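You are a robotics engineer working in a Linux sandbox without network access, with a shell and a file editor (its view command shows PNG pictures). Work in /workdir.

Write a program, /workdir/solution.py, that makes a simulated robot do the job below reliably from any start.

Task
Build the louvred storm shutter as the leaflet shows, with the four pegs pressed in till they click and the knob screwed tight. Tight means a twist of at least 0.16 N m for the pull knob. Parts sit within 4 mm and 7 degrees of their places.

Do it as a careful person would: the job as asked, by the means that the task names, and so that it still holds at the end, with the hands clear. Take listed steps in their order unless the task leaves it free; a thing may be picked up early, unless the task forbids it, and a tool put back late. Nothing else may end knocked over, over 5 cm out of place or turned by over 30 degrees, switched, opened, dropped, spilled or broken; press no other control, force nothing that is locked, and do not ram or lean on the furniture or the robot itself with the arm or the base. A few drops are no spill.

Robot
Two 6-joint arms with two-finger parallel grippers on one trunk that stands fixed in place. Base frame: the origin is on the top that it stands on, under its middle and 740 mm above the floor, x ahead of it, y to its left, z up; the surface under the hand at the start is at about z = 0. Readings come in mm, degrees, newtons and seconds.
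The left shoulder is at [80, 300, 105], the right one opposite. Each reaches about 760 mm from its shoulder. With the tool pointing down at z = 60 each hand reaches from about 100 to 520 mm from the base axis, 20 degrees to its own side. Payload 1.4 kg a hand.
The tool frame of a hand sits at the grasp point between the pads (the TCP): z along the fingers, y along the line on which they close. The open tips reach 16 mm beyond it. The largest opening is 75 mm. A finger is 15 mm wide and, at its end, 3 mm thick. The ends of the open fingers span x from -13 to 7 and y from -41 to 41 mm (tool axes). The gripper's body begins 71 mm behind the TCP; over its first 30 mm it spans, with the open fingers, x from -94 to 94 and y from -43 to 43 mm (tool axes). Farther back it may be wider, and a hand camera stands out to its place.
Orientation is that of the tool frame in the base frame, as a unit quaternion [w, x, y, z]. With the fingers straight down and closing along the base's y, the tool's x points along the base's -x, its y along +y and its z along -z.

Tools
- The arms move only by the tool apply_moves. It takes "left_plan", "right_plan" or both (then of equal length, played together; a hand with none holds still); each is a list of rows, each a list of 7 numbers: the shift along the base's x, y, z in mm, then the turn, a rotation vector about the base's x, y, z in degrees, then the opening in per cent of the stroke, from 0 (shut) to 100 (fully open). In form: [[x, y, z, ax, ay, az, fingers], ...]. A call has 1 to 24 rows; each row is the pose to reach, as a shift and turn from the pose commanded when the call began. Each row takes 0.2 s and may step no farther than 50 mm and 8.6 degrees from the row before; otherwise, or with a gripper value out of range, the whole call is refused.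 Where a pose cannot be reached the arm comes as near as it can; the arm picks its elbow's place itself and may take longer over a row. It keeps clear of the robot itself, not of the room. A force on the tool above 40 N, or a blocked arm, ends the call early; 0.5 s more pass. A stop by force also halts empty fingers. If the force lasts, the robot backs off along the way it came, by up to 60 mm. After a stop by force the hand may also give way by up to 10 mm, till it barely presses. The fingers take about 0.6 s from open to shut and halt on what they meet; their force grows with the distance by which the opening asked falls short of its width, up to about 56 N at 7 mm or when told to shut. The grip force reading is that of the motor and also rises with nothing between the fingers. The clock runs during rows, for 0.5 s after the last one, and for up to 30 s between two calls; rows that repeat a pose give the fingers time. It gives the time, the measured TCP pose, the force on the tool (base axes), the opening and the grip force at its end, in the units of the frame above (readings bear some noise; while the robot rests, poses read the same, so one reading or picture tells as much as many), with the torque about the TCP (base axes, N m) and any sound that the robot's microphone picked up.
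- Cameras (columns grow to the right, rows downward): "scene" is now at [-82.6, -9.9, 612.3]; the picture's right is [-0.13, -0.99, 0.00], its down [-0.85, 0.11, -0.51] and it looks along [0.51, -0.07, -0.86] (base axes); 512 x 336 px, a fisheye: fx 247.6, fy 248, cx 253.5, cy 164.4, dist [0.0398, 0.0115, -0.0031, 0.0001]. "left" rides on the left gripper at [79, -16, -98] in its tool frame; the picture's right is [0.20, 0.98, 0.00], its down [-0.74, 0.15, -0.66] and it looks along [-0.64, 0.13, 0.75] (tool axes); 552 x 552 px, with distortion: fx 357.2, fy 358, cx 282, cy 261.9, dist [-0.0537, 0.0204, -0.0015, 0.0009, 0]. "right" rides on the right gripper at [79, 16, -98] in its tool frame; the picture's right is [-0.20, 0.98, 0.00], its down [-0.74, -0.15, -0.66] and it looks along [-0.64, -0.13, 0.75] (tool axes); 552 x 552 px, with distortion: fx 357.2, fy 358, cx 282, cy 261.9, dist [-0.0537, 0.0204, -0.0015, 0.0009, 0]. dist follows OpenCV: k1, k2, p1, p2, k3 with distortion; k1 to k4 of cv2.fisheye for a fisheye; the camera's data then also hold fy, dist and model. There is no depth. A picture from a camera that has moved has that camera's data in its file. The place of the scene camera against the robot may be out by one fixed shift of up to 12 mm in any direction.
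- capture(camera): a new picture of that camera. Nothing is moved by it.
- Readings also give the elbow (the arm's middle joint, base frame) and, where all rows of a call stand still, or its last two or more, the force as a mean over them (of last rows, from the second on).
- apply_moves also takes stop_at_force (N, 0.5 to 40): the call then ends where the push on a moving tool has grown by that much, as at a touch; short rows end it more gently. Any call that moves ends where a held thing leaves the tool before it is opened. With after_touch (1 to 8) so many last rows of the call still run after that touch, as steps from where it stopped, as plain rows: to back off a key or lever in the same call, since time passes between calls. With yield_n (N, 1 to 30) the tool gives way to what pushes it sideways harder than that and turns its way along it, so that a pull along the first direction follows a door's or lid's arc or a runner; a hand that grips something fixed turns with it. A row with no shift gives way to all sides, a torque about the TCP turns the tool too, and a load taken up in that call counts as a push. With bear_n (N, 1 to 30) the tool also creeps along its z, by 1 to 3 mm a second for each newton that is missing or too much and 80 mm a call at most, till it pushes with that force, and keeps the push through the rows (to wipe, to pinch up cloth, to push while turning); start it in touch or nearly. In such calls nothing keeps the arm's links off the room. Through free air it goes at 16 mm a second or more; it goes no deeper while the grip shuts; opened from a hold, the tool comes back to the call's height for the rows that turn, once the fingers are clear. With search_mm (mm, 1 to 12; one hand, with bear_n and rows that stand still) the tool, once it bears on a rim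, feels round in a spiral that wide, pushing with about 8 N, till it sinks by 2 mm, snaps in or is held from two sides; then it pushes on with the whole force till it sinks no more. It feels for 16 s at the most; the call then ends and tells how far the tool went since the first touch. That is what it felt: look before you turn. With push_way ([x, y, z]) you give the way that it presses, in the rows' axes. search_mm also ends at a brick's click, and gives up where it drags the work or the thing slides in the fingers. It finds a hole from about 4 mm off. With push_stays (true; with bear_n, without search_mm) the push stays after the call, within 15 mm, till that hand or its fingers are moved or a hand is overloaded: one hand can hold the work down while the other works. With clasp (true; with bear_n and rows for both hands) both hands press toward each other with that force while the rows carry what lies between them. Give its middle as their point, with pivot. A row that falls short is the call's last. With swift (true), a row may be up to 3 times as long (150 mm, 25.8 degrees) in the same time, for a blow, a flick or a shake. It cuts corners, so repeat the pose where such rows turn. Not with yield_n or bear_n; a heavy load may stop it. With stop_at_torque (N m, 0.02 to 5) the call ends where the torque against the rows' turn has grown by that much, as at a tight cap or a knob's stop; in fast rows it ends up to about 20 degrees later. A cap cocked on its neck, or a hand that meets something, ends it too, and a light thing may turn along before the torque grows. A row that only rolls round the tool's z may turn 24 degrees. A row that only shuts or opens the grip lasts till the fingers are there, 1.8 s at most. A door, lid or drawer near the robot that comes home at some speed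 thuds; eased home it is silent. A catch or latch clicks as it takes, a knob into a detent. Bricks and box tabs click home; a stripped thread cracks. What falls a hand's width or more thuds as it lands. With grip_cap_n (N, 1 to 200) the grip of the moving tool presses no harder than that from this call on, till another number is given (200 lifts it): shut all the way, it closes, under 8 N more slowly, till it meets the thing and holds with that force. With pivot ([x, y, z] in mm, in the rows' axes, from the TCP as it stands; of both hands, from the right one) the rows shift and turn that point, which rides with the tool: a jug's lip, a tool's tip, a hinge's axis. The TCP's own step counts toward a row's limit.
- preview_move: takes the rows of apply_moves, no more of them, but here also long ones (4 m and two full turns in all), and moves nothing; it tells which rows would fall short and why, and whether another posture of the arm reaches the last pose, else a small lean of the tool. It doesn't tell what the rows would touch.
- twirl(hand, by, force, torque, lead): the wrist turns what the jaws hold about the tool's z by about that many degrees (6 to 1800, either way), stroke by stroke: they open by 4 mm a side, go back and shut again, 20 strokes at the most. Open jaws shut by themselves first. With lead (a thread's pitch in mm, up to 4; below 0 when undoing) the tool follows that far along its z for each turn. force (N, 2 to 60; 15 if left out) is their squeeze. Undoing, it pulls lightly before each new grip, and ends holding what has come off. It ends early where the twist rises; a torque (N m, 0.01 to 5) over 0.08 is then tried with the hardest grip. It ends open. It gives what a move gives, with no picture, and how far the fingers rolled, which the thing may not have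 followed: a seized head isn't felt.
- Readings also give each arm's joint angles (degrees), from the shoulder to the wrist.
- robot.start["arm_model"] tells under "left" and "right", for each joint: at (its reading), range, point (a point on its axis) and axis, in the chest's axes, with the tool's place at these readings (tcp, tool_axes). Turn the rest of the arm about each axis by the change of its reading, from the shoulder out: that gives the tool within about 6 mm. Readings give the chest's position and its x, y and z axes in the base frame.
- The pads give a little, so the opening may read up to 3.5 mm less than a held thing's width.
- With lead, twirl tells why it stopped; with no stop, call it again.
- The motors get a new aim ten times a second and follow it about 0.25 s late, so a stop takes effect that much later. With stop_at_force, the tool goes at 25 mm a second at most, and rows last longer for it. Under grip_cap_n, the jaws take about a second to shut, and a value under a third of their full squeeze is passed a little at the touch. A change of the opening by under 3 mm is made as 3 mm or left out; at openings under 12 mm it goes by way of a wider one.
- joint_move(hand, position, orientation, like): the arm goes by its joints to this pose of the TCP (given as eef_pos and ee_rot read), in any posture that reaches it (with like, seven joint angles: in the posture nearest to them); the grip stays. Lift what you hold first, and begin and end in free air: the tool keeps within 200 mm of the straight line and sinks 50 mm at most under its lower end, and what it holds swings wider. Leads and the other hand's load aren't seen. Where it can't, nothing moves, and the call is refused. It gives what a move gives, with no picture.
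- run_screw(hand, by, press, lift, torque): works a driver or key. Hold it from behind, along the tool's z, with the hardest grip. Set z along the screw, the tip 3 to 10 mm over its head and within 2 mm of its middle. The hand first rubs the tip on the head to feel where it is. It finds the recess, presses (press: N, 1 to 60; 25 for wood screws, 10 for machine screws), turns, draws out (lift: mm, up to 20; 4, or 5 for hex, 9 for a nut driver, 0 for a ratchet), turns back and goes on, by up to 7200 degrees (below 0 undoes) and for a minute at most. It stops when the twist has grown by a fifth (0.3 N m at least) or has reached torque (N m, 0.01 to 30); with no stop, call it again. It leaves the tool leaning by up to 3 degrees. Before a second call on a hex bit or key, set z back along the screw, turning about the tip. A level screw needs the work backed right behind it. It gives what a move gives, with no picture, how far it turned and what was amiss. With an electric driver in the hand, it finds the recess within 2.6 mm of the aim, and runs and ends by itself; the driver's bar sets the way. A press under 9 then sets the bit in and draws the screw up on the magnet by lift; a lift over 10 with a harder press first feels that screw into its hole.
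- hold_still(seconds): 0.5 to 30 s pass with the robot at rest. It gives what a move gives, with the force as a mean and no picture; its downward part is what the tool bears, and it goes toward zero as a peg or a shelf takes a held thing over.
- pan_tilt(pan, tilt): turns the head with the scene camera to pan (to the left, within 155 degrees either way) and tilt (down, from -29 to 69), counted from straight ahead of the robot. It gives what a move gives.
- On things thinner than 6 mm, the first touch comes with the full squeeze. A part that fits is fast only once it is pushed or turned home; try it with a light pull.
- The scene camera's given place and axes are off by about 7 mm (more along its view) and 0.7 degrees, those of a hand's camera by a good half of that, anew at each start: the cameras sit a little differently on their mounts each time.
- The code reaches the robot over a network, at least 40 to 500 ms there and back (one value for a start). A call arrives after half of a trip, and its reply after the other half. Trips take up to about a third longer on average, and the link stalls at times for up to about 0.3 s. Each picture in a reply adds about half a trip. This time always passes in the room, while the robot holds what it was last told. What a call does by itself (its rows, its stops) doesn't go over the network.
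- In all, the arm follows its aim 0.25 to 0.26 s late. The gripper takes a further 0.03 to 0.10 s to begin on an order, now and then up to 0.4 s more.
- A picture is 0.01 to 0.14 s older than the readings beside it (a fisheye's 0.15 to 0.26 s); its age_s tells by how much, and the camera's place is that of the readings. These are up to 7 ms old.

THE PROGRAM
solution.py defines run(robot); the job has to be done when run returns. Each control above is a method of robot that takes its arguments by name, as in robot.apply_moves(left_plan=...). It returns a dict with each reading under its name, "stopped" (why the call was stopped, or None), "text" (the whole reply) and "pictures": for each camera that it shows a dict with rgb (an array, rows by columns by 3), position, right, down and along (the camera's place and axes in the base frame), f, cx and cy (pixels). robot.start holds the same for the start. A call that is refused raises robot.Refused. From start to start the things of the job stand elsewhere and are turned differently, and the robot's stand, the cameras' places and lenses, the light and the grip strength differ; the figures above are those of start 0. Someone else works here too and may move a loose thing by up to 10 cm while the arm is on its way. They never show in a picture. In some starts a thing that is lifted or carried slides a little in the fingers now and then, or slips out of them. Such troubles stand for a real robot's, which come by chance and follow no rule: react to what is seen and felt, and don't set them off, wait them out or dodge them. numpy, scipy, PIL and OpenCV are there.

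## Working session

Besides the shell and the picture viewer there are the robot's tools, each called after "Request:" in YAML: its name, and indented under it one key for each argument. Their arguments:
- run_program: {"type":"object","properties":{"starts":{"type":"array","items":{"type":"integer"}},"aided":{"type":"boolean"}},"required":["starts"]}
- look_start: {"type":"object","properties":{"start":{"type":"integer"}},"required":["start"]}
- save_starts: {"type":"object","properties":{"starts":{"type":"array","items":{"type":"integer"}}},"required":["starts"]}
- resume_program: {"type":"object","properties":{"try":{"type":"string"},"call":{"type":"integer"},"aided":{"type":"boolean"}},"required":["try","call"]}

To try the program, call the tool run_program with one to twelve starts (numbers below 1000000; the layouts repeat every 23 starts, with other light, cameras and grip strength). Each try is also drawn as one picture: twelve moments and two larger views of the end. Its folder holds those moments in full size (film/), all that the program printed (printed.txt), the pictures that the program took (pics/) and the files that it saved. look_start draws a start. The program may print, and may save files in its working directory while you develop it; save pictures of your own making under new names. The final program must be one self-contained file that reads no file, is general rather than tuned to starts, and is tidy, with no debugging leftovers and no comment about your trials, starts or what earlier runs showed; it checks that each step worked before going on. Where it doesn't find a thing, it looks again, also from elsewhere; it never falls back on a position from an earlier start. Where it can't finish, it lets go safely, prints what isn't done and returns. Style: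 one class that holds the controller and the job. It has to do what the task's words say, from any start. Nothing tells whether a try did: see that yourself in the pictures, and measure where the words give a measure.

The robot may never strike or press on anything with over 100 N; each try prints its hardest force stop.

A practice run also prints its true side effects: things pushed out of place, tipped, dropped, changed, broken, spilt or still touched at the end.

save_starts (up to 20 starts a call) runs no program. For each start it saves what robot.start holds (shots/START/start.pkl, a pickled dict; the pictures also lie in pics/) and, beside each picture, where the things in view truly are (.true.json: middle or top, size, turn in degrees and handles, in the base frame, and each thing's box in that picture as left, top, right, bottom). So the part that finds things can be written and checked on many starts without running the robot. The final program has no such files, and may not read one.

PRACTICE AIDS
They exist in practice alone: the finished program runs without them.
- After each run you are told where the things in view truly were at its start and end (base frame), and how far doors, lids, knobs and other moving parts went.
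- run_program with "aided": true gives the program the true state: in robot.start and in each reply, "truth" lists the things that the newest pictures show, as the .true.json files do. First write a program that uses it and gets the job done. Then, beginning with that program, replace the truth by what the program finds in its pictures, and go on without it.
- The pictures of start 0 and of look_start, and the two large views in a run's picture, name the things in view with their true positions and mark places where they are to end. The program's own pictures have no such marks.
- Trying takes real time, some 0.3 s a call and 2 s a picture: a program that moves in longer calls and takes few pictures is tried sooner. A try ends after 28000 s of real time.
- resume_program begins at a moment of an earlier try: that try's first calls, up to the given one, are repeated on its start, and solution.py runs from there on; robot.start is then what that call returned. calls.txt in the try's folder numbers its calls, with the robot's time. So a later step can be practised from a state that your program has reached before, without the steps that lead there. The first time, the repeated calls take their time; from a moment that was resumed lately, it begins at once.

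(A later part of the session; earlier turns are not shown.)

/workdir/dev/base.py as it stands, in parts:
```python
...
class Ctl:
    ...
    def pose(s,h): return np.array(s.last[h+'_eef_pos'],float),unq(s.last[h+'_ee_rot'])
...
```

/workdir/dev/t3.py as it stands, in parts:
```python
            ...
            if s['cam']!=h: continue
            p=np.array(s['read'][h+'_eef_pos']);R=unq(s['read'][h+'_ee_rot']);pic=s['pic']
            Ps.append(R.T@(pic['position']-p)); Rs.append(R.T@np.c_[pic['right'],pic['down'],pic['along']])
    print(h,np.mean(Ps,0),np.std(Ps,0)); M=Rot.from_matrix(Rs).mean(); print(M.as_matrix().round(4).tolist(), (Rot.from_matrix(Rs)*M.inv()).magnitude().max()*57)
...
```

View /workdir/v/a.png

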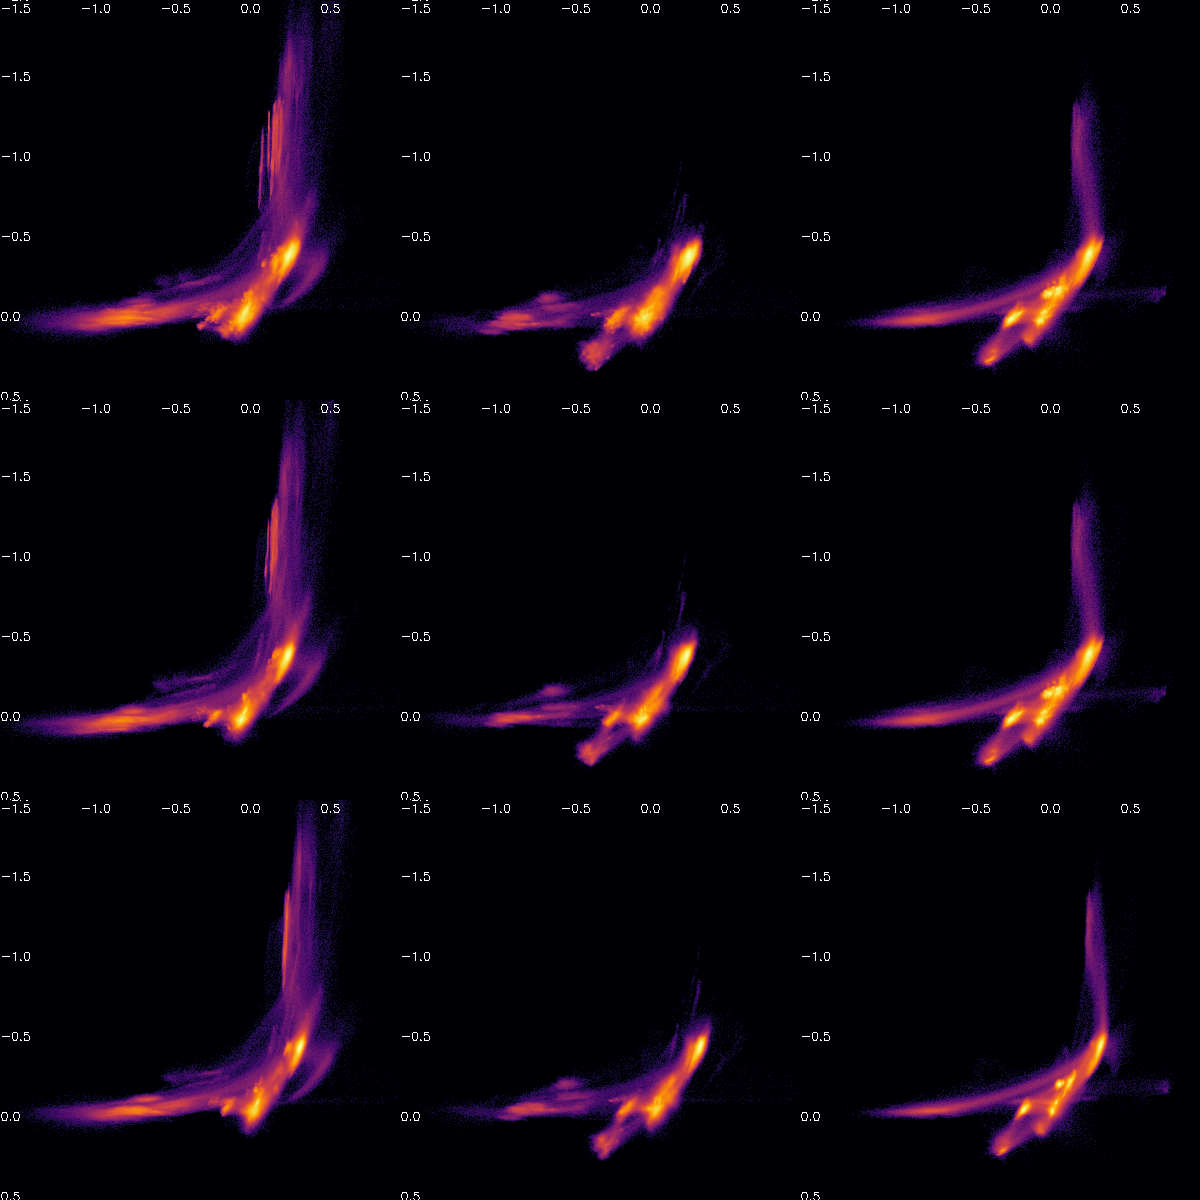

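```bash
cd /workdir/dev; cat > p1_geom.py <<'E'
"""Builds the louvred storm shutter: seven slats, two cover strips, four pegs and the pull knob."""
import itertools
import math

import cv2
import numpy as np
from scipy.spatial import ConvexHull
from scipy.spatial.transform import Rotation

# ---------------------------------------------------------------- poses (4 x 4; mm and degrees)

X, Y, Z = np.eye(3)


def unit(v):
    return np.asarray(v, float) / np.linalg.norm(v)


def turn(rotvec):
    T = np.eye(4)
    T[:3, :3] = cv2.Rodrigues(np.radians(np.asarray(rotvec, float)))[0]
    return T


def shift(v):
    T = np.eye(4)
    T[:3, 3] = v
    return T


def pose_of(position, x, z):
    """The pose with this z axis whose x axis lies nearest to the given x."""
    z = unit(z)
    y = unit(np.cross(z, x))
    T = shift(position)
    T[:3, :3] = np.column_stack([np.cross(y, z), y, z])
    return T


def inverse(T):
    I = np.eye(4)
    I[:3, :3] = T[:3, :3].T
    I[:3, 3] = -T[:3, :3].T @ T[:3, 3]
    return I


def apply(T, points):
    return np.asarray(points, float) @ T[:3, :3].T + T[:3, 3]


def nudged(T, step):
    """T shifted by step[:3] and turned about its origin by step[3:], both in the outer axes."""
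    N = T.copy()
    N[:3, :3] = turn(step[3:])[:3, :3] @ T[:3, :3]
    N[:3, 3] += step[:3]
    return N


def gap(T, goal):
    """The step that nudges T onto goal."""
    rotvec = Rotation.from_matrix(goal[:3, :3] @ T[:3, :3].T).as_rotvec(degrees=True)
    return np.concatenate([goal[:3, 3] - T[:3, 3], rotvec])


def length(v):
    return float(np.linalg.norm(v))


def angle(a, b):
    return math.degrees(math.acos(max(-1.0, min(1.0, float(unit(a) @ unit(b))))))


def heading(v):
    return math.degrees(math.atan2(v[1], v[0]))


# ---------------------------------------------------------------- the arms

HANDS = ("left", "right")
SIDE = {"left": 1.0, "right": -1.0}
LIMITS = np.array([[-148, 173], [-88, 118], [2, 175], [-88, 88], [2, 178], [-118, 118]], float)
UPPER_ARM, FOREARM, WRIST_LINK, SHOULDER_OUT, ELBOW_STRAIGHT = 264.0, 252.25, 74.0, 20.0, 13.76
WRIST_IN_TOOL = np.array([-44.0, 0.0, -166.3])
DOWN = turn([0, 180, 0])


def arm_base(hand):
    return np.array([60.0, 300.0 * SIDE[hand], 105.0])


def arm_chain(hand, q):
    """For six joint angles: the tool's pose, a point on each joint's axis, and the axes."""
    s = SIDE[hand]
    azimuth = math.radians(-s * q[0])
    out = np.array([math.cos(azimuth), math.sin(azimuth), 0.0])
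    across = np.array([-out[1], out[0], 0.0])

    def rising(degrees):
        return out * math.cos(math.radians(degrees)) + Z * math.sin(math.radians(degrees))

    pitch = 90 - q[1] - q[2] - q[3]
    shoulder = arm_base(hand) + SHOULDER_OUT * out
    elbow = shoulder + UPPER_ARM * rising(90 - q[1])
    wrist = elbow + FOREARM * rising(90 + ELBOW_STRAIGHT - q[1] - q[2])
    centre = wrist + WRIST_LINK * rising(pitch)
    swing = rising(pitch + 90)
    T = np.eye(4)
    T[:3, :3] = np.column_stack([-swing, across, rising(pitch)])
    T = turn(swing * s * (q[4] - 90)) @ T @ turn(Z * -s * q[5])
    T[:3, 3] = centre - T[:3, :3] @ WRIST_IN_TOOL
    points = np.array([arm_base(hand), shoulder, elbow, wrist, centre, centre])
    return T, points, np.array([-s * Z, across, across, across, s * swing, -s * T[:3, 2]])


def forward(hand, q):
    return arm_chain(hand, q)[0]


def jacobian(hand, q):
    """The tool's step (see gap) for one degree of each joint."""
    T, points, axes = arm_chain(hand, q)
    return np.vstack([np.radians(np.cross(axes, T[:3, 3] - points)).T, axes.T])


def joints_for(hand, T):
    """The joint angles for a tool pose, or None beyond the arm's length."""
    s = SIDE[hand]
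    wx, wy, wz = apply(T, WRIST_IN_TOOL) - arm_base(hand)
    azimuth = math.atan2(wy, wx)
    out = np.array([math.cos(azimuth), math.sin(azimuth), 0.0])
    across = np.array([-out[1], out[0], 0.0])
    pitch = math.atan2(T[2, 2], T[:3, 2] @ out)
    pitch -= 2 * math.pi * (pitch > math.pi / 2)
    swing = -out * math.sin(pitch) + Z * math.cos(pitch)
    lean = math.degrees(math.asin(max(-1.0, min(1.0, T[:3, 2] @ across))))
    roll = math.degrees(math.atan2(T[:3, 1] @ swing, -T[:3, 0] @ swing))
    x = math.hypot(wx, wy) - SHOULDER_OUT - WRIST_LINK * math.cos(pitch)
    z = wz - WRIST_LINK * math.sin(pitch)
    cosine = (x * x + z * z - UPPER_ARM ** 2 - FOREARM ** 2) / (2 * UPPER_ARM * FOREARM)
    if abs(cosine) > 1:
        return None
    bend = math.acos(cosine)
    q2 = 90 - math.degrees(math.atan2(z, x) + math.atan2(FOREARM * math.sin(bend), UPPER_ARM + FOREARM * cosine))
    q3 = math.degrees(bend) + ELBOW_STRAIGHT
    return np.array([-s * math.degrees(azimuth), q2, q3, 90 - math.degrees(pitch) - q2 - q3, 90 + s * lean, -s * roll])


def joint_room(q):
    """Degrees to the nearest joint limit, or to an arm so straight that it is hard to steer."""
    if q is None:
        return -90.0
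    return float(min((q - LIMITS[:, 0]).min(), (LIMITS[:, 1] - q).min(), (q[2] - 24) / 2))
E
cat > t5.py <<'E'
from p1_geom import *
np.set_printoptions(precision=3,suppress=True)
rng=np.random.default_rng(0)
for h in HANDS:
  for i in range(3):
    q=np.array([rng.uniform(-90,90),rng.uniform(0,60),rng.uniform(30,120),rng.uniform(-50,80),rng.uniform(30,150),rng.uniform(-110,110)])
    print(joints_for(h,forward(h,q))-q, np.abs(jacobian(h,q)-np.array([gap(forward(h,q),forward(h,q+.01*e))/.01 for e in np.eye(6)]).T).max())
E
python3 t5.py
cat > p2_vision.py <<'E'


# ---------------------------------------------------------------- shapes and their fit to pictures

def box(x, y, z):
    return np.array(list(itertools.product(x, y, z)), float)


def prism(outline, x):
    return np.array([[a, y, z] for a in x for y, z in outline], float)


def lathe(profile, centre=(0, 0), sides=20):
    """The corners of a body turned about z; profile lists (radius, z)."""
    a = np.linspace(0, 2 * np.pi, sides, endpoint=False)
    grow = 2 / (1 + math.cos(math.pi / sides))
    return np.array([[centre[0] + r * grow * math.cos(t), centre[1] + r * grow * math.sin(t), z]
                     for r, z in profile for t in a])


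class Shape:
    """A rigid thing of one colour: convex solids, their edges as points, and the rims of its holes."""

    def __init__(self, colour, solids, step=3.0, holes=()):
        self.colour, self.corners = colour, np.vstack(solids)
        faces, samples = [], []
        for corners in solids:
            hull = ConvexHull(corners)
            faces.append(np.unique(hull.equations.round(5), axis=0))
            for i, j in itertools.product(range(len(hull.simplices)), range(3)):
                k = hull.neighbors[i, j]
                n1, n2 = hull.equations[i, :3], hull.equations[k, :3]
                if k > i and n1 @ n2 < 0.999:
                    a, b = corners[np.delete(hull.simplices[i], j)]
                    count = max(1, round(length(b - a) / step))
                    samples += [[a + (b - a) * (n + 0.5) / count, unit(b - a), n1, n2] for n in range(count)]
        most = max(map(len, faces))
        self.planes = np.array([np.vstack([f] + [f[:1]] * (most - len(f))) for f in faces], np.float32)
        rims = []
        for centre, radius, up in holes:
            for t in np.linspace(0, 2 * np.pi, 16, endpoint=False):
                out = np.array([math.cos(t), math.sin(t), 0.0])
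                rims.append([centre + radius * out, np.cross(Z, out), up * Z, -out])
        self.points, self.tangents, self.left, self.right = np.array(samples + rims).transpose(1, 0, 2)
        self.rim = np.arange(len(self.points)) >= len(samples)

    def hit(self, T, origin, rays):
        """For each ray: how far it goes till it meets the shape at pose T, and the normal there."""
        normals = self.planes[..., :3] @ T[:3, :3].T.astype(np.float32)
        outside = (self.planes[..., :3] @ apply(inverse(T), origin) + self.planes[..., 3]).astype(np.float32)
        slope = np.einsum("sfk,mk->sfm", normals, rays.astype(np.float32), optimize=True)
        slope[np.abs(slope) < 1e-7] = 1e-7
        reach = -outside[..., None] / slope
        entry = np.where(slope < 0, reach, -np.inf)
        near, far = entry.max(1), np.where(slope > 0, reach, np.inf).min(1)
        near[(near > far) | (near < 0)] = np.inf
        solid, each = near.argmin(0), np.arange(len(rays))
        return near[solid, each], normals[solid, entry[solid, :, each].argmax(1)]


class Picture:
    """A camera's picture, balanced by the bench's colour, with the camera's lens and pose."""

    def __init__(self, data, pose, balance=None):
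        self.pose, self.fisheye = pose, data["model"] == "fisheye"
        self.K = np.array([[data["f"], 0, data["cx"]], [0, data["fy"], data["cy"]], [0, 0, 1.0]])
        self.dist = np.asarray(data["dist"], float)
        self.rgb = cv2.GaussianBlur(data["rgb"].astype(np.float32), (0, 0), 0.6)
        self.size = np.array(self.rgb.shape[1::-1])
        log = np.log(self.rgb + 4)
        red, blue = log[..., 0] - log[..., 1], log[..., 2] - log[..., 1]
        if balance is None:
            bench = (red > 0.15) & (red < 0.55) & (blue < -0.25) & (blue > -0.75)
            balance = (np.median(red[bench]) - 0.3, np.median(blue[bench]) + 0.39) if bench.any() else (0, 0)
        self.balance = balance
        self.red, self.blue, self.light = red - balance[0], blue - balance[1], log[..., 1]
        self.masks = {}

    def mask(self, colour):
        """How surely each pixel has this colour, from 0 to 1."""
        if colour not in self.masks:
            def over(value, threshold, width):
                return np.clip((value - threshold) / width + 0.5, 0, 1)
            red, blue = self.red, self.blue
            if colour == "teal":
                mask = over(-red, 0.36, 0.3)
            elif colour == "yellow":
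                mask = over(-blue, 0.72, 0.25)
            elif colour == "brown":
                mask = over(red + 0.77 * blue, 0.075, 0.09) * over(red, 0.14, 0.1)
            elif colour == "white":
                mask = over(blue, -0.27, 0.14) * over(red, -0.16, 0.15) * over(-red, -0.2, 0.12)
            else:
                mask = over(-self.light, -4.55, 0.3) * over(blue, -0.3, 0.15) * over(red, -0.25, 0.15)
            self.masks[colour] = mask.astype(np.float32)
        return self.masks[colour]

    def project(self, points):
        """Pixels of points given in the base frame; far outside the picture for what it cannot show."""
        p = apply(inverse(self.pose), points)
        ahead = np.maximum(p[..., 2], 1e-3)
        x, y = p[..., 0] / ahead, p[..., 1] / ahead
        r2, k = x * x + y * y + 1e-12, self.dist
        if self.fisheye:
            t = np.arctan(np.sqrt(r2))
            scale = t * (1 + k[0] * t ** 2 + k[1] * t ** 4 + k[2] * t ** 6 + k[3] * t ** 8) / np.sqrt(r2)
            x, y = x * scale, y * scale
        else:
            r2 = np.minimum(r2, 2.0)
            scale = 1 + k[0] * r2 + k[1] * r2 ** 2 + k[4] * r2 ** 3
            near = r2 < 2.0
            x, y = (x * scale + near * (2 * k[2] * x * y + k[3] * (r2 + 2 * x * x)),
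                    y * scale + near * (2 * k[3] * x * y + k[2] * (r2 + 2 * y * y)))
        return np.stack([self.K[0, 0] * x + self.K[0, 2], self.K[1, 1] * y + self.K[1, 2]], -1)

    def rays(self, pixels):
        undistort = cv2.fisheye.undistortPoints if self.fisheye else cv2.undistortPoints
        flat = undistort(np.asarray(pixels, float).reshape(-1, 1, 2), self.K, self.dist)[:, 0]
        rays = np.column_stack([flat, np.ones(len(flat))]) @ self.pose[:3, :3].T
        return rays / np.linalg.norm(rays, axis=1, keepdims=True)

    def on_level(self, pixels, z):
        """Where the sight lines of these pixels meet the height z."""
        rays, eye = self.rays(pixels), self.pose[:3, 3]
        return eye + rays * ((z - eye[2]) / np.minimum(rays[:, 2], -0.02))[:, None]

    def shows(self, pixels, border=3):
        return ((pixels >= border) & (pixels <= self.size - 1 - border)).all(-1)

    def sample(self, image, pixels):
        pixels = np.clip(pixels, -9, 9999).astype(np.float32)
        return cv2.remap(image, pixels[..., 0], pixels[..., 1], cv2.INTER_LINEAR, borderMode=cv2.BORDER_REPLICATE)

    def hidden(self, points, others, slack=1.0):
        """Which points lie behind one of the others, a list of (shape, pose)."""
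        eye = self.pose[:3, 3]
        depth = np.linalg.norm(points - eye, axis=1)
        covered = np.zeros(len(points), bool)
        for shape, T in others:
            covered |= shape.hit(T, eye, (points - eye) / depth[:, None])[0] < depth - slack
        return covered

    def edges(self, shape, T, others):
        """The edge points of the shape at T that can be seen: their indices and sides.

        The side is 1 or -1 for a point of the outline (which way the shape lies), and 0 for a crease.
        """
        eye = self.pose[:3, 3]
        points = apply(T, shape.points)
        depth = np.linalg.norm(points - eye, axis=1)
        sight = (points - eye) / depth[:, None]
        own = sight @ T[:3, :3]
        facing1, facing2 = (own * shape.left).sum(1), (own * shape.right).sum(1)
        sharp = (shape.left * shape.right).sum(1) < 0.6
        wanted = np.where(shape.rim, facing1 < -0.25, (facing1 * facing2 < 0) | (sharp & (facing1 < 0)))
        across = np.cross(sight, shape.tangents @ T[:3, :3].T)
        spread = np.linalg.norm(across, axis=1)
        index = np.flatnonzero(wanted & (spread > 0.15) & self.shows(self.project(points)))
        if not len(index):
            return index, index
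        depth, points = depth[index], points[index]
        probes = sight[index] + np.array([-2.2, -0.4, 0.4, 2.2])[:, None, None] * (
            across[index] / spread[index, None] / self.K[0, 0])
        far, normal = shape.hit(T, eye, probes.reshape(-1, 3))
        far, normal = far.reshape(4, -1), normal.reshape(4, -1, 3)
        met = np.isfinite(far)
        seen = (far[1:3] > depth - 2.5).any(0) & (far[1:3] > depth - 6).all(0) & met[1:3].any(0)
        outline = (met[0] == met[1]) & (met[2] == met[3]) & (met[1] != met[2])
        far = np.minimum(far, 1e5)
        crease = met.all(0) & ((normal[1] * normal[2]).sum(1) < 0.7) & (
            (normal[0] * normal[1]).sum(1) > 0.9) & ((normal[2] * normal[3]).sum(1) > 0.9)
        seen &= outline | crease | shape.rim[index]
        for other, U in others:
            near = other.hit(U, eye, probes[[0, 3]].reshape(-1, 3))[0].reshape(2, -1)
            seen &= (near > depth - 1.5).all(0)
            if other.colour == shape.colour:
                outline &= np.isinf(near).all(0)
        side = np.where(outline, np.where(met[2], 1, -1), 0)
        return index[seen], side[seen]

    def seek_edges(self, colour, pixels, across, side, reach):
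        """Looks along each normal for the edge; gives its offset in pixels and how clear it is."""
        pitch = 0.5 if reach < 8 else 1.0
        wing = round(2 / pitch)
        offsets = np.arange(-round(reach / pitch) - wing - 1, round(reach / pitch) + wing + 2) * pitch
        line = pixels[:, None] + offsets[:, None] * across[:, None]
        along = across[:, None, ::-1] * [1, -1]
        rgb = sum(self.sample(self.rgb, line + along * k) for k in (-1.2, 0, 1.2)) / 3
        member = sum(self.sample(self.mask(colour), line + along * k) for k in (-1.2, 0, 1.2)) / 3
        slope = np.linalg.norm(rgb[:, wing + 1:1 - wing] - rgb[:, wing - 1:-wing - 1], axis=2) / (2 * pitch)
        before, after = member[:, :-2 * wing], member[:, 2 * wing:]
        belongs = np.where(side[:, None] == 0, 0.7 * np.maximum(before, after), side[:, None] * (after - before))
        peak = (slope[:, 1:-1] >= slope[:, :-2]) & (slope[:, 1:-1] > slope[:, 2:])
        offsets = offsets[wing + 1:-wing - 1]
        clear = (np.maximum(belongs, 0) * slope ** 2 / (slope ** 2 + 30))[:, 1:-1] * peak
        clear *= self.shows(line[:, wing + 1:-wing - 1], 1)
        best, each = (clear * np.exp(-0.5 * (offsets / reach) ** 2)).argmax(1), np.arange(len(pixels))
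        a, b, c = (slope[each, best + k] for k in range(3))
        between = np.clip(0.5 * (a - c) / np.minimum(a - 2 * b + c, -1e-6), -0.5, 0.5)
        return offsets[best] + between * pitch, clear[each, best]

    def normals(self, points, tangents):
        """Pixels of edge points and the edges' normals in the picture."""
        pixels = self.project(points)
        run = self.project(points + 0.2 * tangents) - pixels
        run /= np.linalg.norm(run, axis=1, keepdims=True) + 1e-9
        return pixels, run[:, ::-1] * [-1, 1]

    def fit(self, shape, guess, trust, others=(), reach=12.0):
        """Moves the shape from its guessed pose onto the picture's edges.

        trust is the 6 x 6 inverse covariance of the guess, for a step as in nudged.
        """
        T, result = guess.copy(), Fit(guess, np.zeros((6, 6)), 0, 0.0)
        reaches = [reach * 0.6 ** n for n in range(9) if reach * 0.6 ** n > 3] + [3.0, 2.0]
        seen_at = None
        for reach in reaches:
            if seen_at is None or np.abs(self.project(apply(T, shape.points[index])) - seen_at).max() > 2:
                index, side = self.edges(shape, T, others)
                if len(index) < 6:
                    return result
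                seen_at = self.project(apply(T, shape.points[index]))
            use = (side != 0) | (reach < 6) | ((side != 0).sum() < 12)
            local, tangents = shape.points[index[use]], shape.tangents[index[use]] @ T[:3, :3].T
            pixels, across = self.normals(apply(T, local), tangents)
            offset, clear = self.seek_edges(shape.colour, pixels, across, side[use], reach)
            found = pixels + across * offset[:, None]
            for scale in (0.5, 0.3, 0.2):
                points = apply(T, local)
                pixels = self.project(points)
                miss = ((found - pixels) * across).sum(1)
                rate = np.column_stack([((self.project(points + 0.1 * e) - pixels) * across).sum(1) * 10
                                        for e in np.eye(3)])
                J = np.hstack([rate, np.radians(np.cross(points - T[:3, 3], rate))])
                sigma = max(0.5, reach * scale)
                weight = clear * (clear > 0.12) / (1 + (miss / sigma) ** 2) ** 2 / sigma ** 2
                weight /= 2 + len(miss) / 60
                evidence = J.T @ (J * weight[:, None])
                T = nudged(T, np.linalg.solve(evidence + trust, J.T @ (weight * miss) + trust @ gap(T, guess)))
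        good = (clear > 0.12) & (np.abs(miss) < 1.2)
        result = Fit(T, evidence, int(good.sum()), float(good.mean()))
        result.marks = pixels, found, good
        return result


class Fit:
    """A fitted pose, the inverse covariance that the picture lends it, and the edge points that agree."""

    def __init__(self, pose, evidence, count, share):
        self.pose, self.evidence, self.count, self.share = pose, evidence, count, share


def trusting(T, mm, degrees):
    """An inverse covariance from spreads along and about the axes of T."""
    R = np.kron(np.eye(2), T[:3, :3])
    spreads = np.concatenate([np.broadcast_to(mm, 3), np.broadcast_to(degrees, 3)])
    return R @ np.diag(1.0 / spreads ** 2) @ R.T
E
cat > dv.py <<'E'
import pickle,glob,json,os,sys,time
exec(open('/workdir/dev/p1_geom.py').read()); exec(open('/workdir/dev/p2_vision.py').read())
np.set_printoptions(precision=2,suppress=True,linewidth=170)
def given_pose(pic):
    T=shift(pic['position']); u,_,v=np.linalg.svd(np.c_[pic['right'],pic['down'],pic['along']]); T[:3,:3]=u@v; return T
def read_pose(r,h):
    q=r[h+'_ee_rot']; T=shift(r[h+'_eef_pos']); T[:3,:3]=Rotation.from_quat([*q[1:],q[0]]).as_matrix(); return T
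def shots(n): return pickle.load(open(glob.glob(f'/workdir/runs/{n:03d}_*/data.pkl')[0],'rb'))['shots']
def start(s): return pickle.load(open(f'/workdir/shots/{s}/start.pkl','rb'))
def draw(pic,fits,k=1,text='',gain=1.2):
    im=cv2.resize(np.clip(pic.rgb[...,::-1]*gain,0,255).astype(np.uint8),None,fx=k,fy=k,interpolation=cv2.INTER_CUBIC)
    for f in fits:
        if not hasattr(f,'marks'): continue
        for p,g in zip(f.marks[0],f.marks[2]):
            cv2.circle(im,tuple(np.round(((p+.5)*k-.5)*8).astype(int).tolist()),8 if k>1 else 6,(0,255,0) if g else (0,0,255),-1,cv2.LINE_AA,3)
    if not pic.fisheye: im=im[::-1,::-1].copy()
    cv2.putText(im,text,(5,20),0,.6,(0,255,255),2); return im
def grid(ims,cols,out='/workdir/v/a.png'):
    ims=list(ims)
    H=max(i.shape[0] for i in ims);W=max(i.shape[1] for i in ims)
    ims=[cv2.copyMakeBorder(i,0,H-i.shape[0],0,W-i.shape[1],0) for i in ims]
    while len(ims)%cols: ims.append(ims[0]*0)
    cv2.imwrite(out,np.vstack([np.hstack(ims[i:i+cols]) for i in range(0,len(ims),cols)]))
E
cat > grip_ba.py <<'E'
from dv import *
from scipy.optimize import least_squares
# gripper line model, right hand; owner +1/-1 = finger, 0 = body
MOUNT=shift([78.6,16.3,-97.9]); u,_,v=np.linalg.svd(np.array([[-0.203,-0.7384,-0.6432],[0.9792,-0.1531,-0.1333],[0,-0.6568,0.754]])); MOUNT[:3,:3]=u@v
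M=np.diag([1,-1,1,1.]); Mc=np.diag([-1,1,1,1.])
def mount(h): return MOUNT if h=='right' else M@MOUNT@Mc
data=[]
for s in range(23):
    d=start(s)
    for h in HANDS: data.append((f'{s}{h}',h,d[h+'_width'],d['pictures'][h]))
for s in shots(5)[:10]: data.append((f'22{s["cam"]}',s['cam'],s['read'][s['cam']+'_width'],s['pic']))
for s in shots(4)[:8]: data.append((f'13{s["cam"]}',s['cam'],s['read'][s['cam']+'_width'],s['pic']))
if __name__=='__main__':
    # points picked in the picture at 56.1 mm, set on known planes
    pic=Picture(shots(5)[3]['pic'],shift([0,-4.3,0])@MOUNT)
    def at(Xz,Yz,axis,val):
        r=pic.rays([[551-(Xz/3-.33),551-(Yz/3-.33)]])[0]; e=pic.pose[:3,3]; return e+r*(val-e[axis])/r[axis]
    w=28.05
    print('A far',[at(*p,1,w)-[0,w,0] for p in [(404,243),(470,570),(520,810),(545,930)]])
    print('B far',[at(*p,1,-w)+[0,w,0] for p in [(927,345),(950,630),(979,900),(1003,965)]])
    print('A out',[at(*p,0,5.2)-[0,w,0] for p in [(8,568),(430,917),(528,1046)]])
    print('B out',[at(*p,0,5.2)+[0,w,0] for p in [(1468,222),(1375,450),(1345,505),(1100,820),(1026,966)]])
    print('B carr',[at(*p,0,4.7)+[0,w,0] for p in [(740,358),(925,343)]],[at(*p,2,-67)+[0,w,0] for p in [(624,225),(650,330)]])
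    print('rail',[at(*p,2,-73) for p in [(172,260),(410,240),(620,222),(1325,180)]])
E
python3 grip_ba.py
```

```text
[ 0.  0. -0.  0.  0.  0.] 0.0010506022189815667
[ 0.  0. -0. -0.  0.  0.] 0.0006589325666894463
[ 0.  0. -0.  0.  0.  0.] 0.0006349049799254658
[ 0. -0.  0.  0.  0. -0.] 0.0009469307574159203
[-0.  0.  0. -0.  0. -0.] 0.0004809377008398452
[ 0.  0. -0.  0.  0.  0.] 0.0007109282384778481
A far [array([-43.5 ,   0.  , -59.85]), array([-29.93,   0.  , -30.32]), array([-18.22,   0.  ,  -3.71]), array([-11.11,   0.  ,  11.28])]
B far [array([-44.9 ,   0.  , -44.11]), array([-26.38,   0.  , -16.2 ]), array([-4.06,  0.  , 10.66]), array([ 6.12,  0.  , 11.35])]
A out [array([  5.2 ,  25.51, -56.92]), array([  5.2 ,   7.74, -13.49]), array([ 5.2 ,  2.99, 12.5 ])]
B out [array([  5.2 , -24.23, -71.93]), array([  5.2 , -24.21, -54.28]), array([  5.2 , -23.42, -49.2 ]), array([  5.2 ,  -8.22, -12.29]), array([ 5.2 , -3.78, 13.88])]
B carr [array([  4.7 ,  29.51, -65.93]), array([  4.7 ,  16.25, -65.87])] [array([-20.56,  35.16, -67.  ]), array([  1.33,  35.27, -67.  ])]
rail [array([ -1.97,  37.2 , -73.  ]), array([ -1.78,  22.14, -73.  ]), array([ -1.96,   8.27, -73.  ]), array([ -1.77, -44.32, -73.  ])]
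```

```bash
cd /workdir; ls; ls dev runs; wc -l dev/*.py; cat dev/p1_geom.py
```

```text
dev
pics
runs
shots
solution.py
start0
v
dev:
ba.py
base.py
dv.py
grip_ba.py
kin_probe.py
p1_geom.py
p2_vision.py
sheet.py
t1.py
t2.py
t3.py
t4.py
t5.py
x1.py
x2.py
zoom.py

runs:
003_start10
004_start13
005_start22
   32 dev/ba.py
   77 dev/base.py
   23 dev/dv.py
   24 dev/grip_ba.py
   16 dev/kin_probe.py
  152 dev/p1_geom.py
  257 dev/p2_vision.py
   18 dev/sheet.py
   15 dev/t1.py
    6 dev/t2.py
   23 dev/t3.py
   24 dev/t4.py
    7 dev/t5.py
   35 dev/x1.py
   35 dev/x2.py
   13 dev/zoom.py
  757 total
"""Builds the louvred storm shutter: seven slats, two cover strips, four pegs and the pull knob."""
import itertools
import math

import cv2
import numpy as np
from scipy.spatial import ConvexHull
from scipy.spatial.transform import Rotation

# ---------------------------------------------------------------- poses (4 x 4; mm and degrees)

X, Y, Z = np.eye(3)


def unit(v):
    return np.asarray(v, float) / np.linalg.norm(v)


def turn(rotvec):
    T = np.eye(4)
    T[:3, :3] = cv2.Rodrigues(np.radians(np.asarray(rotvec, float)))[0]
    return T


def shift(v):
    T = np.eye(4)
    T[:3, 3] = v
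    return T


def pose_of(position, x, z):
    """The pose with this z axis whose x axis lies nearest to the given x."""
    z = unit(z)
    y = unit(np.cross(z, x))
    T = shift(position)
    T[:3, :3] = np.column_stack([np.cross(y, z), y, z])
    return T


def inverse(T):
    I = np.eye(4)
    I[:3, :3] = T[:3, :3].T
    I[:3, 3] = -T[:3, :3].T @ T[:3, 3]
    return I


def apply(T, points):
    return np.asarray(points, float) @ T[:3, :3].T + T[:3, 3]


def nudged(T, step):
    """T shifted by step[:3] and turned about its origin by step[3:], both in the outer axes."""
    N = T.copy()
    N[:3, :3] = turn(step[3:])[:3, :3] @ T[:3, :3]
    N[:3, 3] += step[:3]
    return N


def gap(T, goal):
    """The step that nudges T onto goal."""
    rotvec = Rotation.from_matrix(goal[:3, :3] @ T[:3, :3].T).as_rotvec(degrees=True)
    return np.concatenate([goal[:3, 3] - T[:3, 3], rotvec])


def length(v):
    return float(np.linalg.norm(v))


def angle(a, b):
    return math.degrees(math.acos(max(-1.0, min(1.0, float(unit(a) @ unit(b))))))


def heading(v):
    return math.degrees(math.atan2(v[1], v[0]))


# ---------------------------------------------------------------- the arms

HANDS = ("left", "right")
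SIDE = {"left": 1.0, "right": -1.0}
LIMITS = np.array([[-148, 173], [-88, 118], [2, 175], [-88, 88], [2, 178], [-118, 118]], float)
UPPER_ARM, FOREARM, WRIST_LINK, SHOULDER_OUT, ELBOW_STRAIGHT = 264.0, 252.25, 74.0, 20.0, 13.76
WRIST_IN_TOOL = np.array([-44.0, 0.0, -166.3])
DOWN = turn([0, 180, 0])


def arm_base(hand):
    return np.array([60.0, 300.0 * SIDE[hand], 105.0])


def arm_chain(hand, q):
    """For six joint angles: the tool's pose, a point on each joint's axis, and the axes."""
    s = SIDE[hand]
    azimuth = math.radians(-s * q[0])
    out = np.array([math.cos(azimuth), math.sin(azimuth), 0.0])
    across = np.array([-out[1], out[0], 0.0])

    def rising(degrees):
        return out * math.cos(math.radians(degrees)) + Z * math.sin(math.radians(degrees))

    pitch = 90 - q[1] - q[2] - q[3]
    shoulder = arm_base(hand) + SHOULDER_OUT * out
    elbow = shoulder + UPPER_ARM * rising(90 - q[1])
    wrist = elbow + FOREARM * rising(90 + ELBOW_STRAIGHT - q[1] - q[2])
    centre = wrist + WRIST_LINK * rising(pitch)
    swing = rising(pitch + 90)
    T = np.eye(4)
    T[:3, :3] = np.column_stack([-swing, across, rising(pitch)])
    T = turn(swing * s * (q[4] - 90)) @ T @ turn(Z * -s * q[5])
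    T[:3, 3] = centre - T[:3, :3] @ WRIST_IN_TOOL
    points = np.array([arm_base(hand), shoulder, elbow, wrist, centre, centre])
    return T, points, np.array([-s * Z, across, across, across, s * swing, -s * T[:3, 2]])


def forward(hand, q):
    return arm_chain(hand, q)[0]


def jacobian(hand, q):
    """The tool's step (see gap) for one degree of each joint."""
    T, points, axes = arm_chain(hand, q)
    return np.vstack([np.radians(np.cross(axes, T[:3, 3] - points)).T, axes.T])


def joints_for(hand, T):
    """The joint angles for a tool pose, or None beyond the arm's length."""
    s = SIDE[hand]
    wx, wy, wz = apply(T, WRIST_IN_TOOL) - arm_base(hand)
    azimuth = math.atan2(wy, wx)
    out = np.array([math.cos(azimuth), math.sin(azimuth), 0.0])
    across = np.array([-out[1], out[0], 0.0])
    pitch = math.atan2(T[2, 2], T[:3, 2] @ out)
    pitch -= 2 * math.pi * (pitch > math.pi / 2)
    swing = -out * math.sin(pitch) + Z * math.cos(pitch)
    lean = math.degrees(math.asin(max(-1.0, min(1.0, T[:3, 2] @ across))))
    roll = math.degrees(math.atan2(T[:3, 1] @ swing, -T[:3, 0] @ swing))
    x = math.hypot(wx, wy) - SHOULDER_OUT - WRIST_LINK * math.cos(pitch)
    z = wz - WRIST_LINK * math.sin(pitch)
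    cosine = (x * x + z * z - UPPER_ARM ** 2 - FOREARM ** 2) / (2 * UPPER_ARM * FOREARM)
    if abs(cosine) > 1:
        return None
    bend = math.acos(cosine)
    q2 = 90 - math.degrees(math.atan2(z, x) + math.atan2(FOREARM * math.sin(bend), UPPER_ARM + FOREARM * cosine))
    q3 = math.degrees(bend) + ELBOW_STRAIGHT
    return np.array([-s * math.degrees(azimuth), q2, q3, 90 - math.degrees(pitch) - q2 - q3, 90 + s * lean, -s * roll])


def joint_room(q):
    """Degrees to the nearest joint limit, or to an arm so straight that it is hard to steer."""
    if q is None:
        return -90.0
    return float(min((q - LIMITS[:, 0]).min(), (LIMITS[:, 1] - q).min(), (q[2] - 24) / 2))
```

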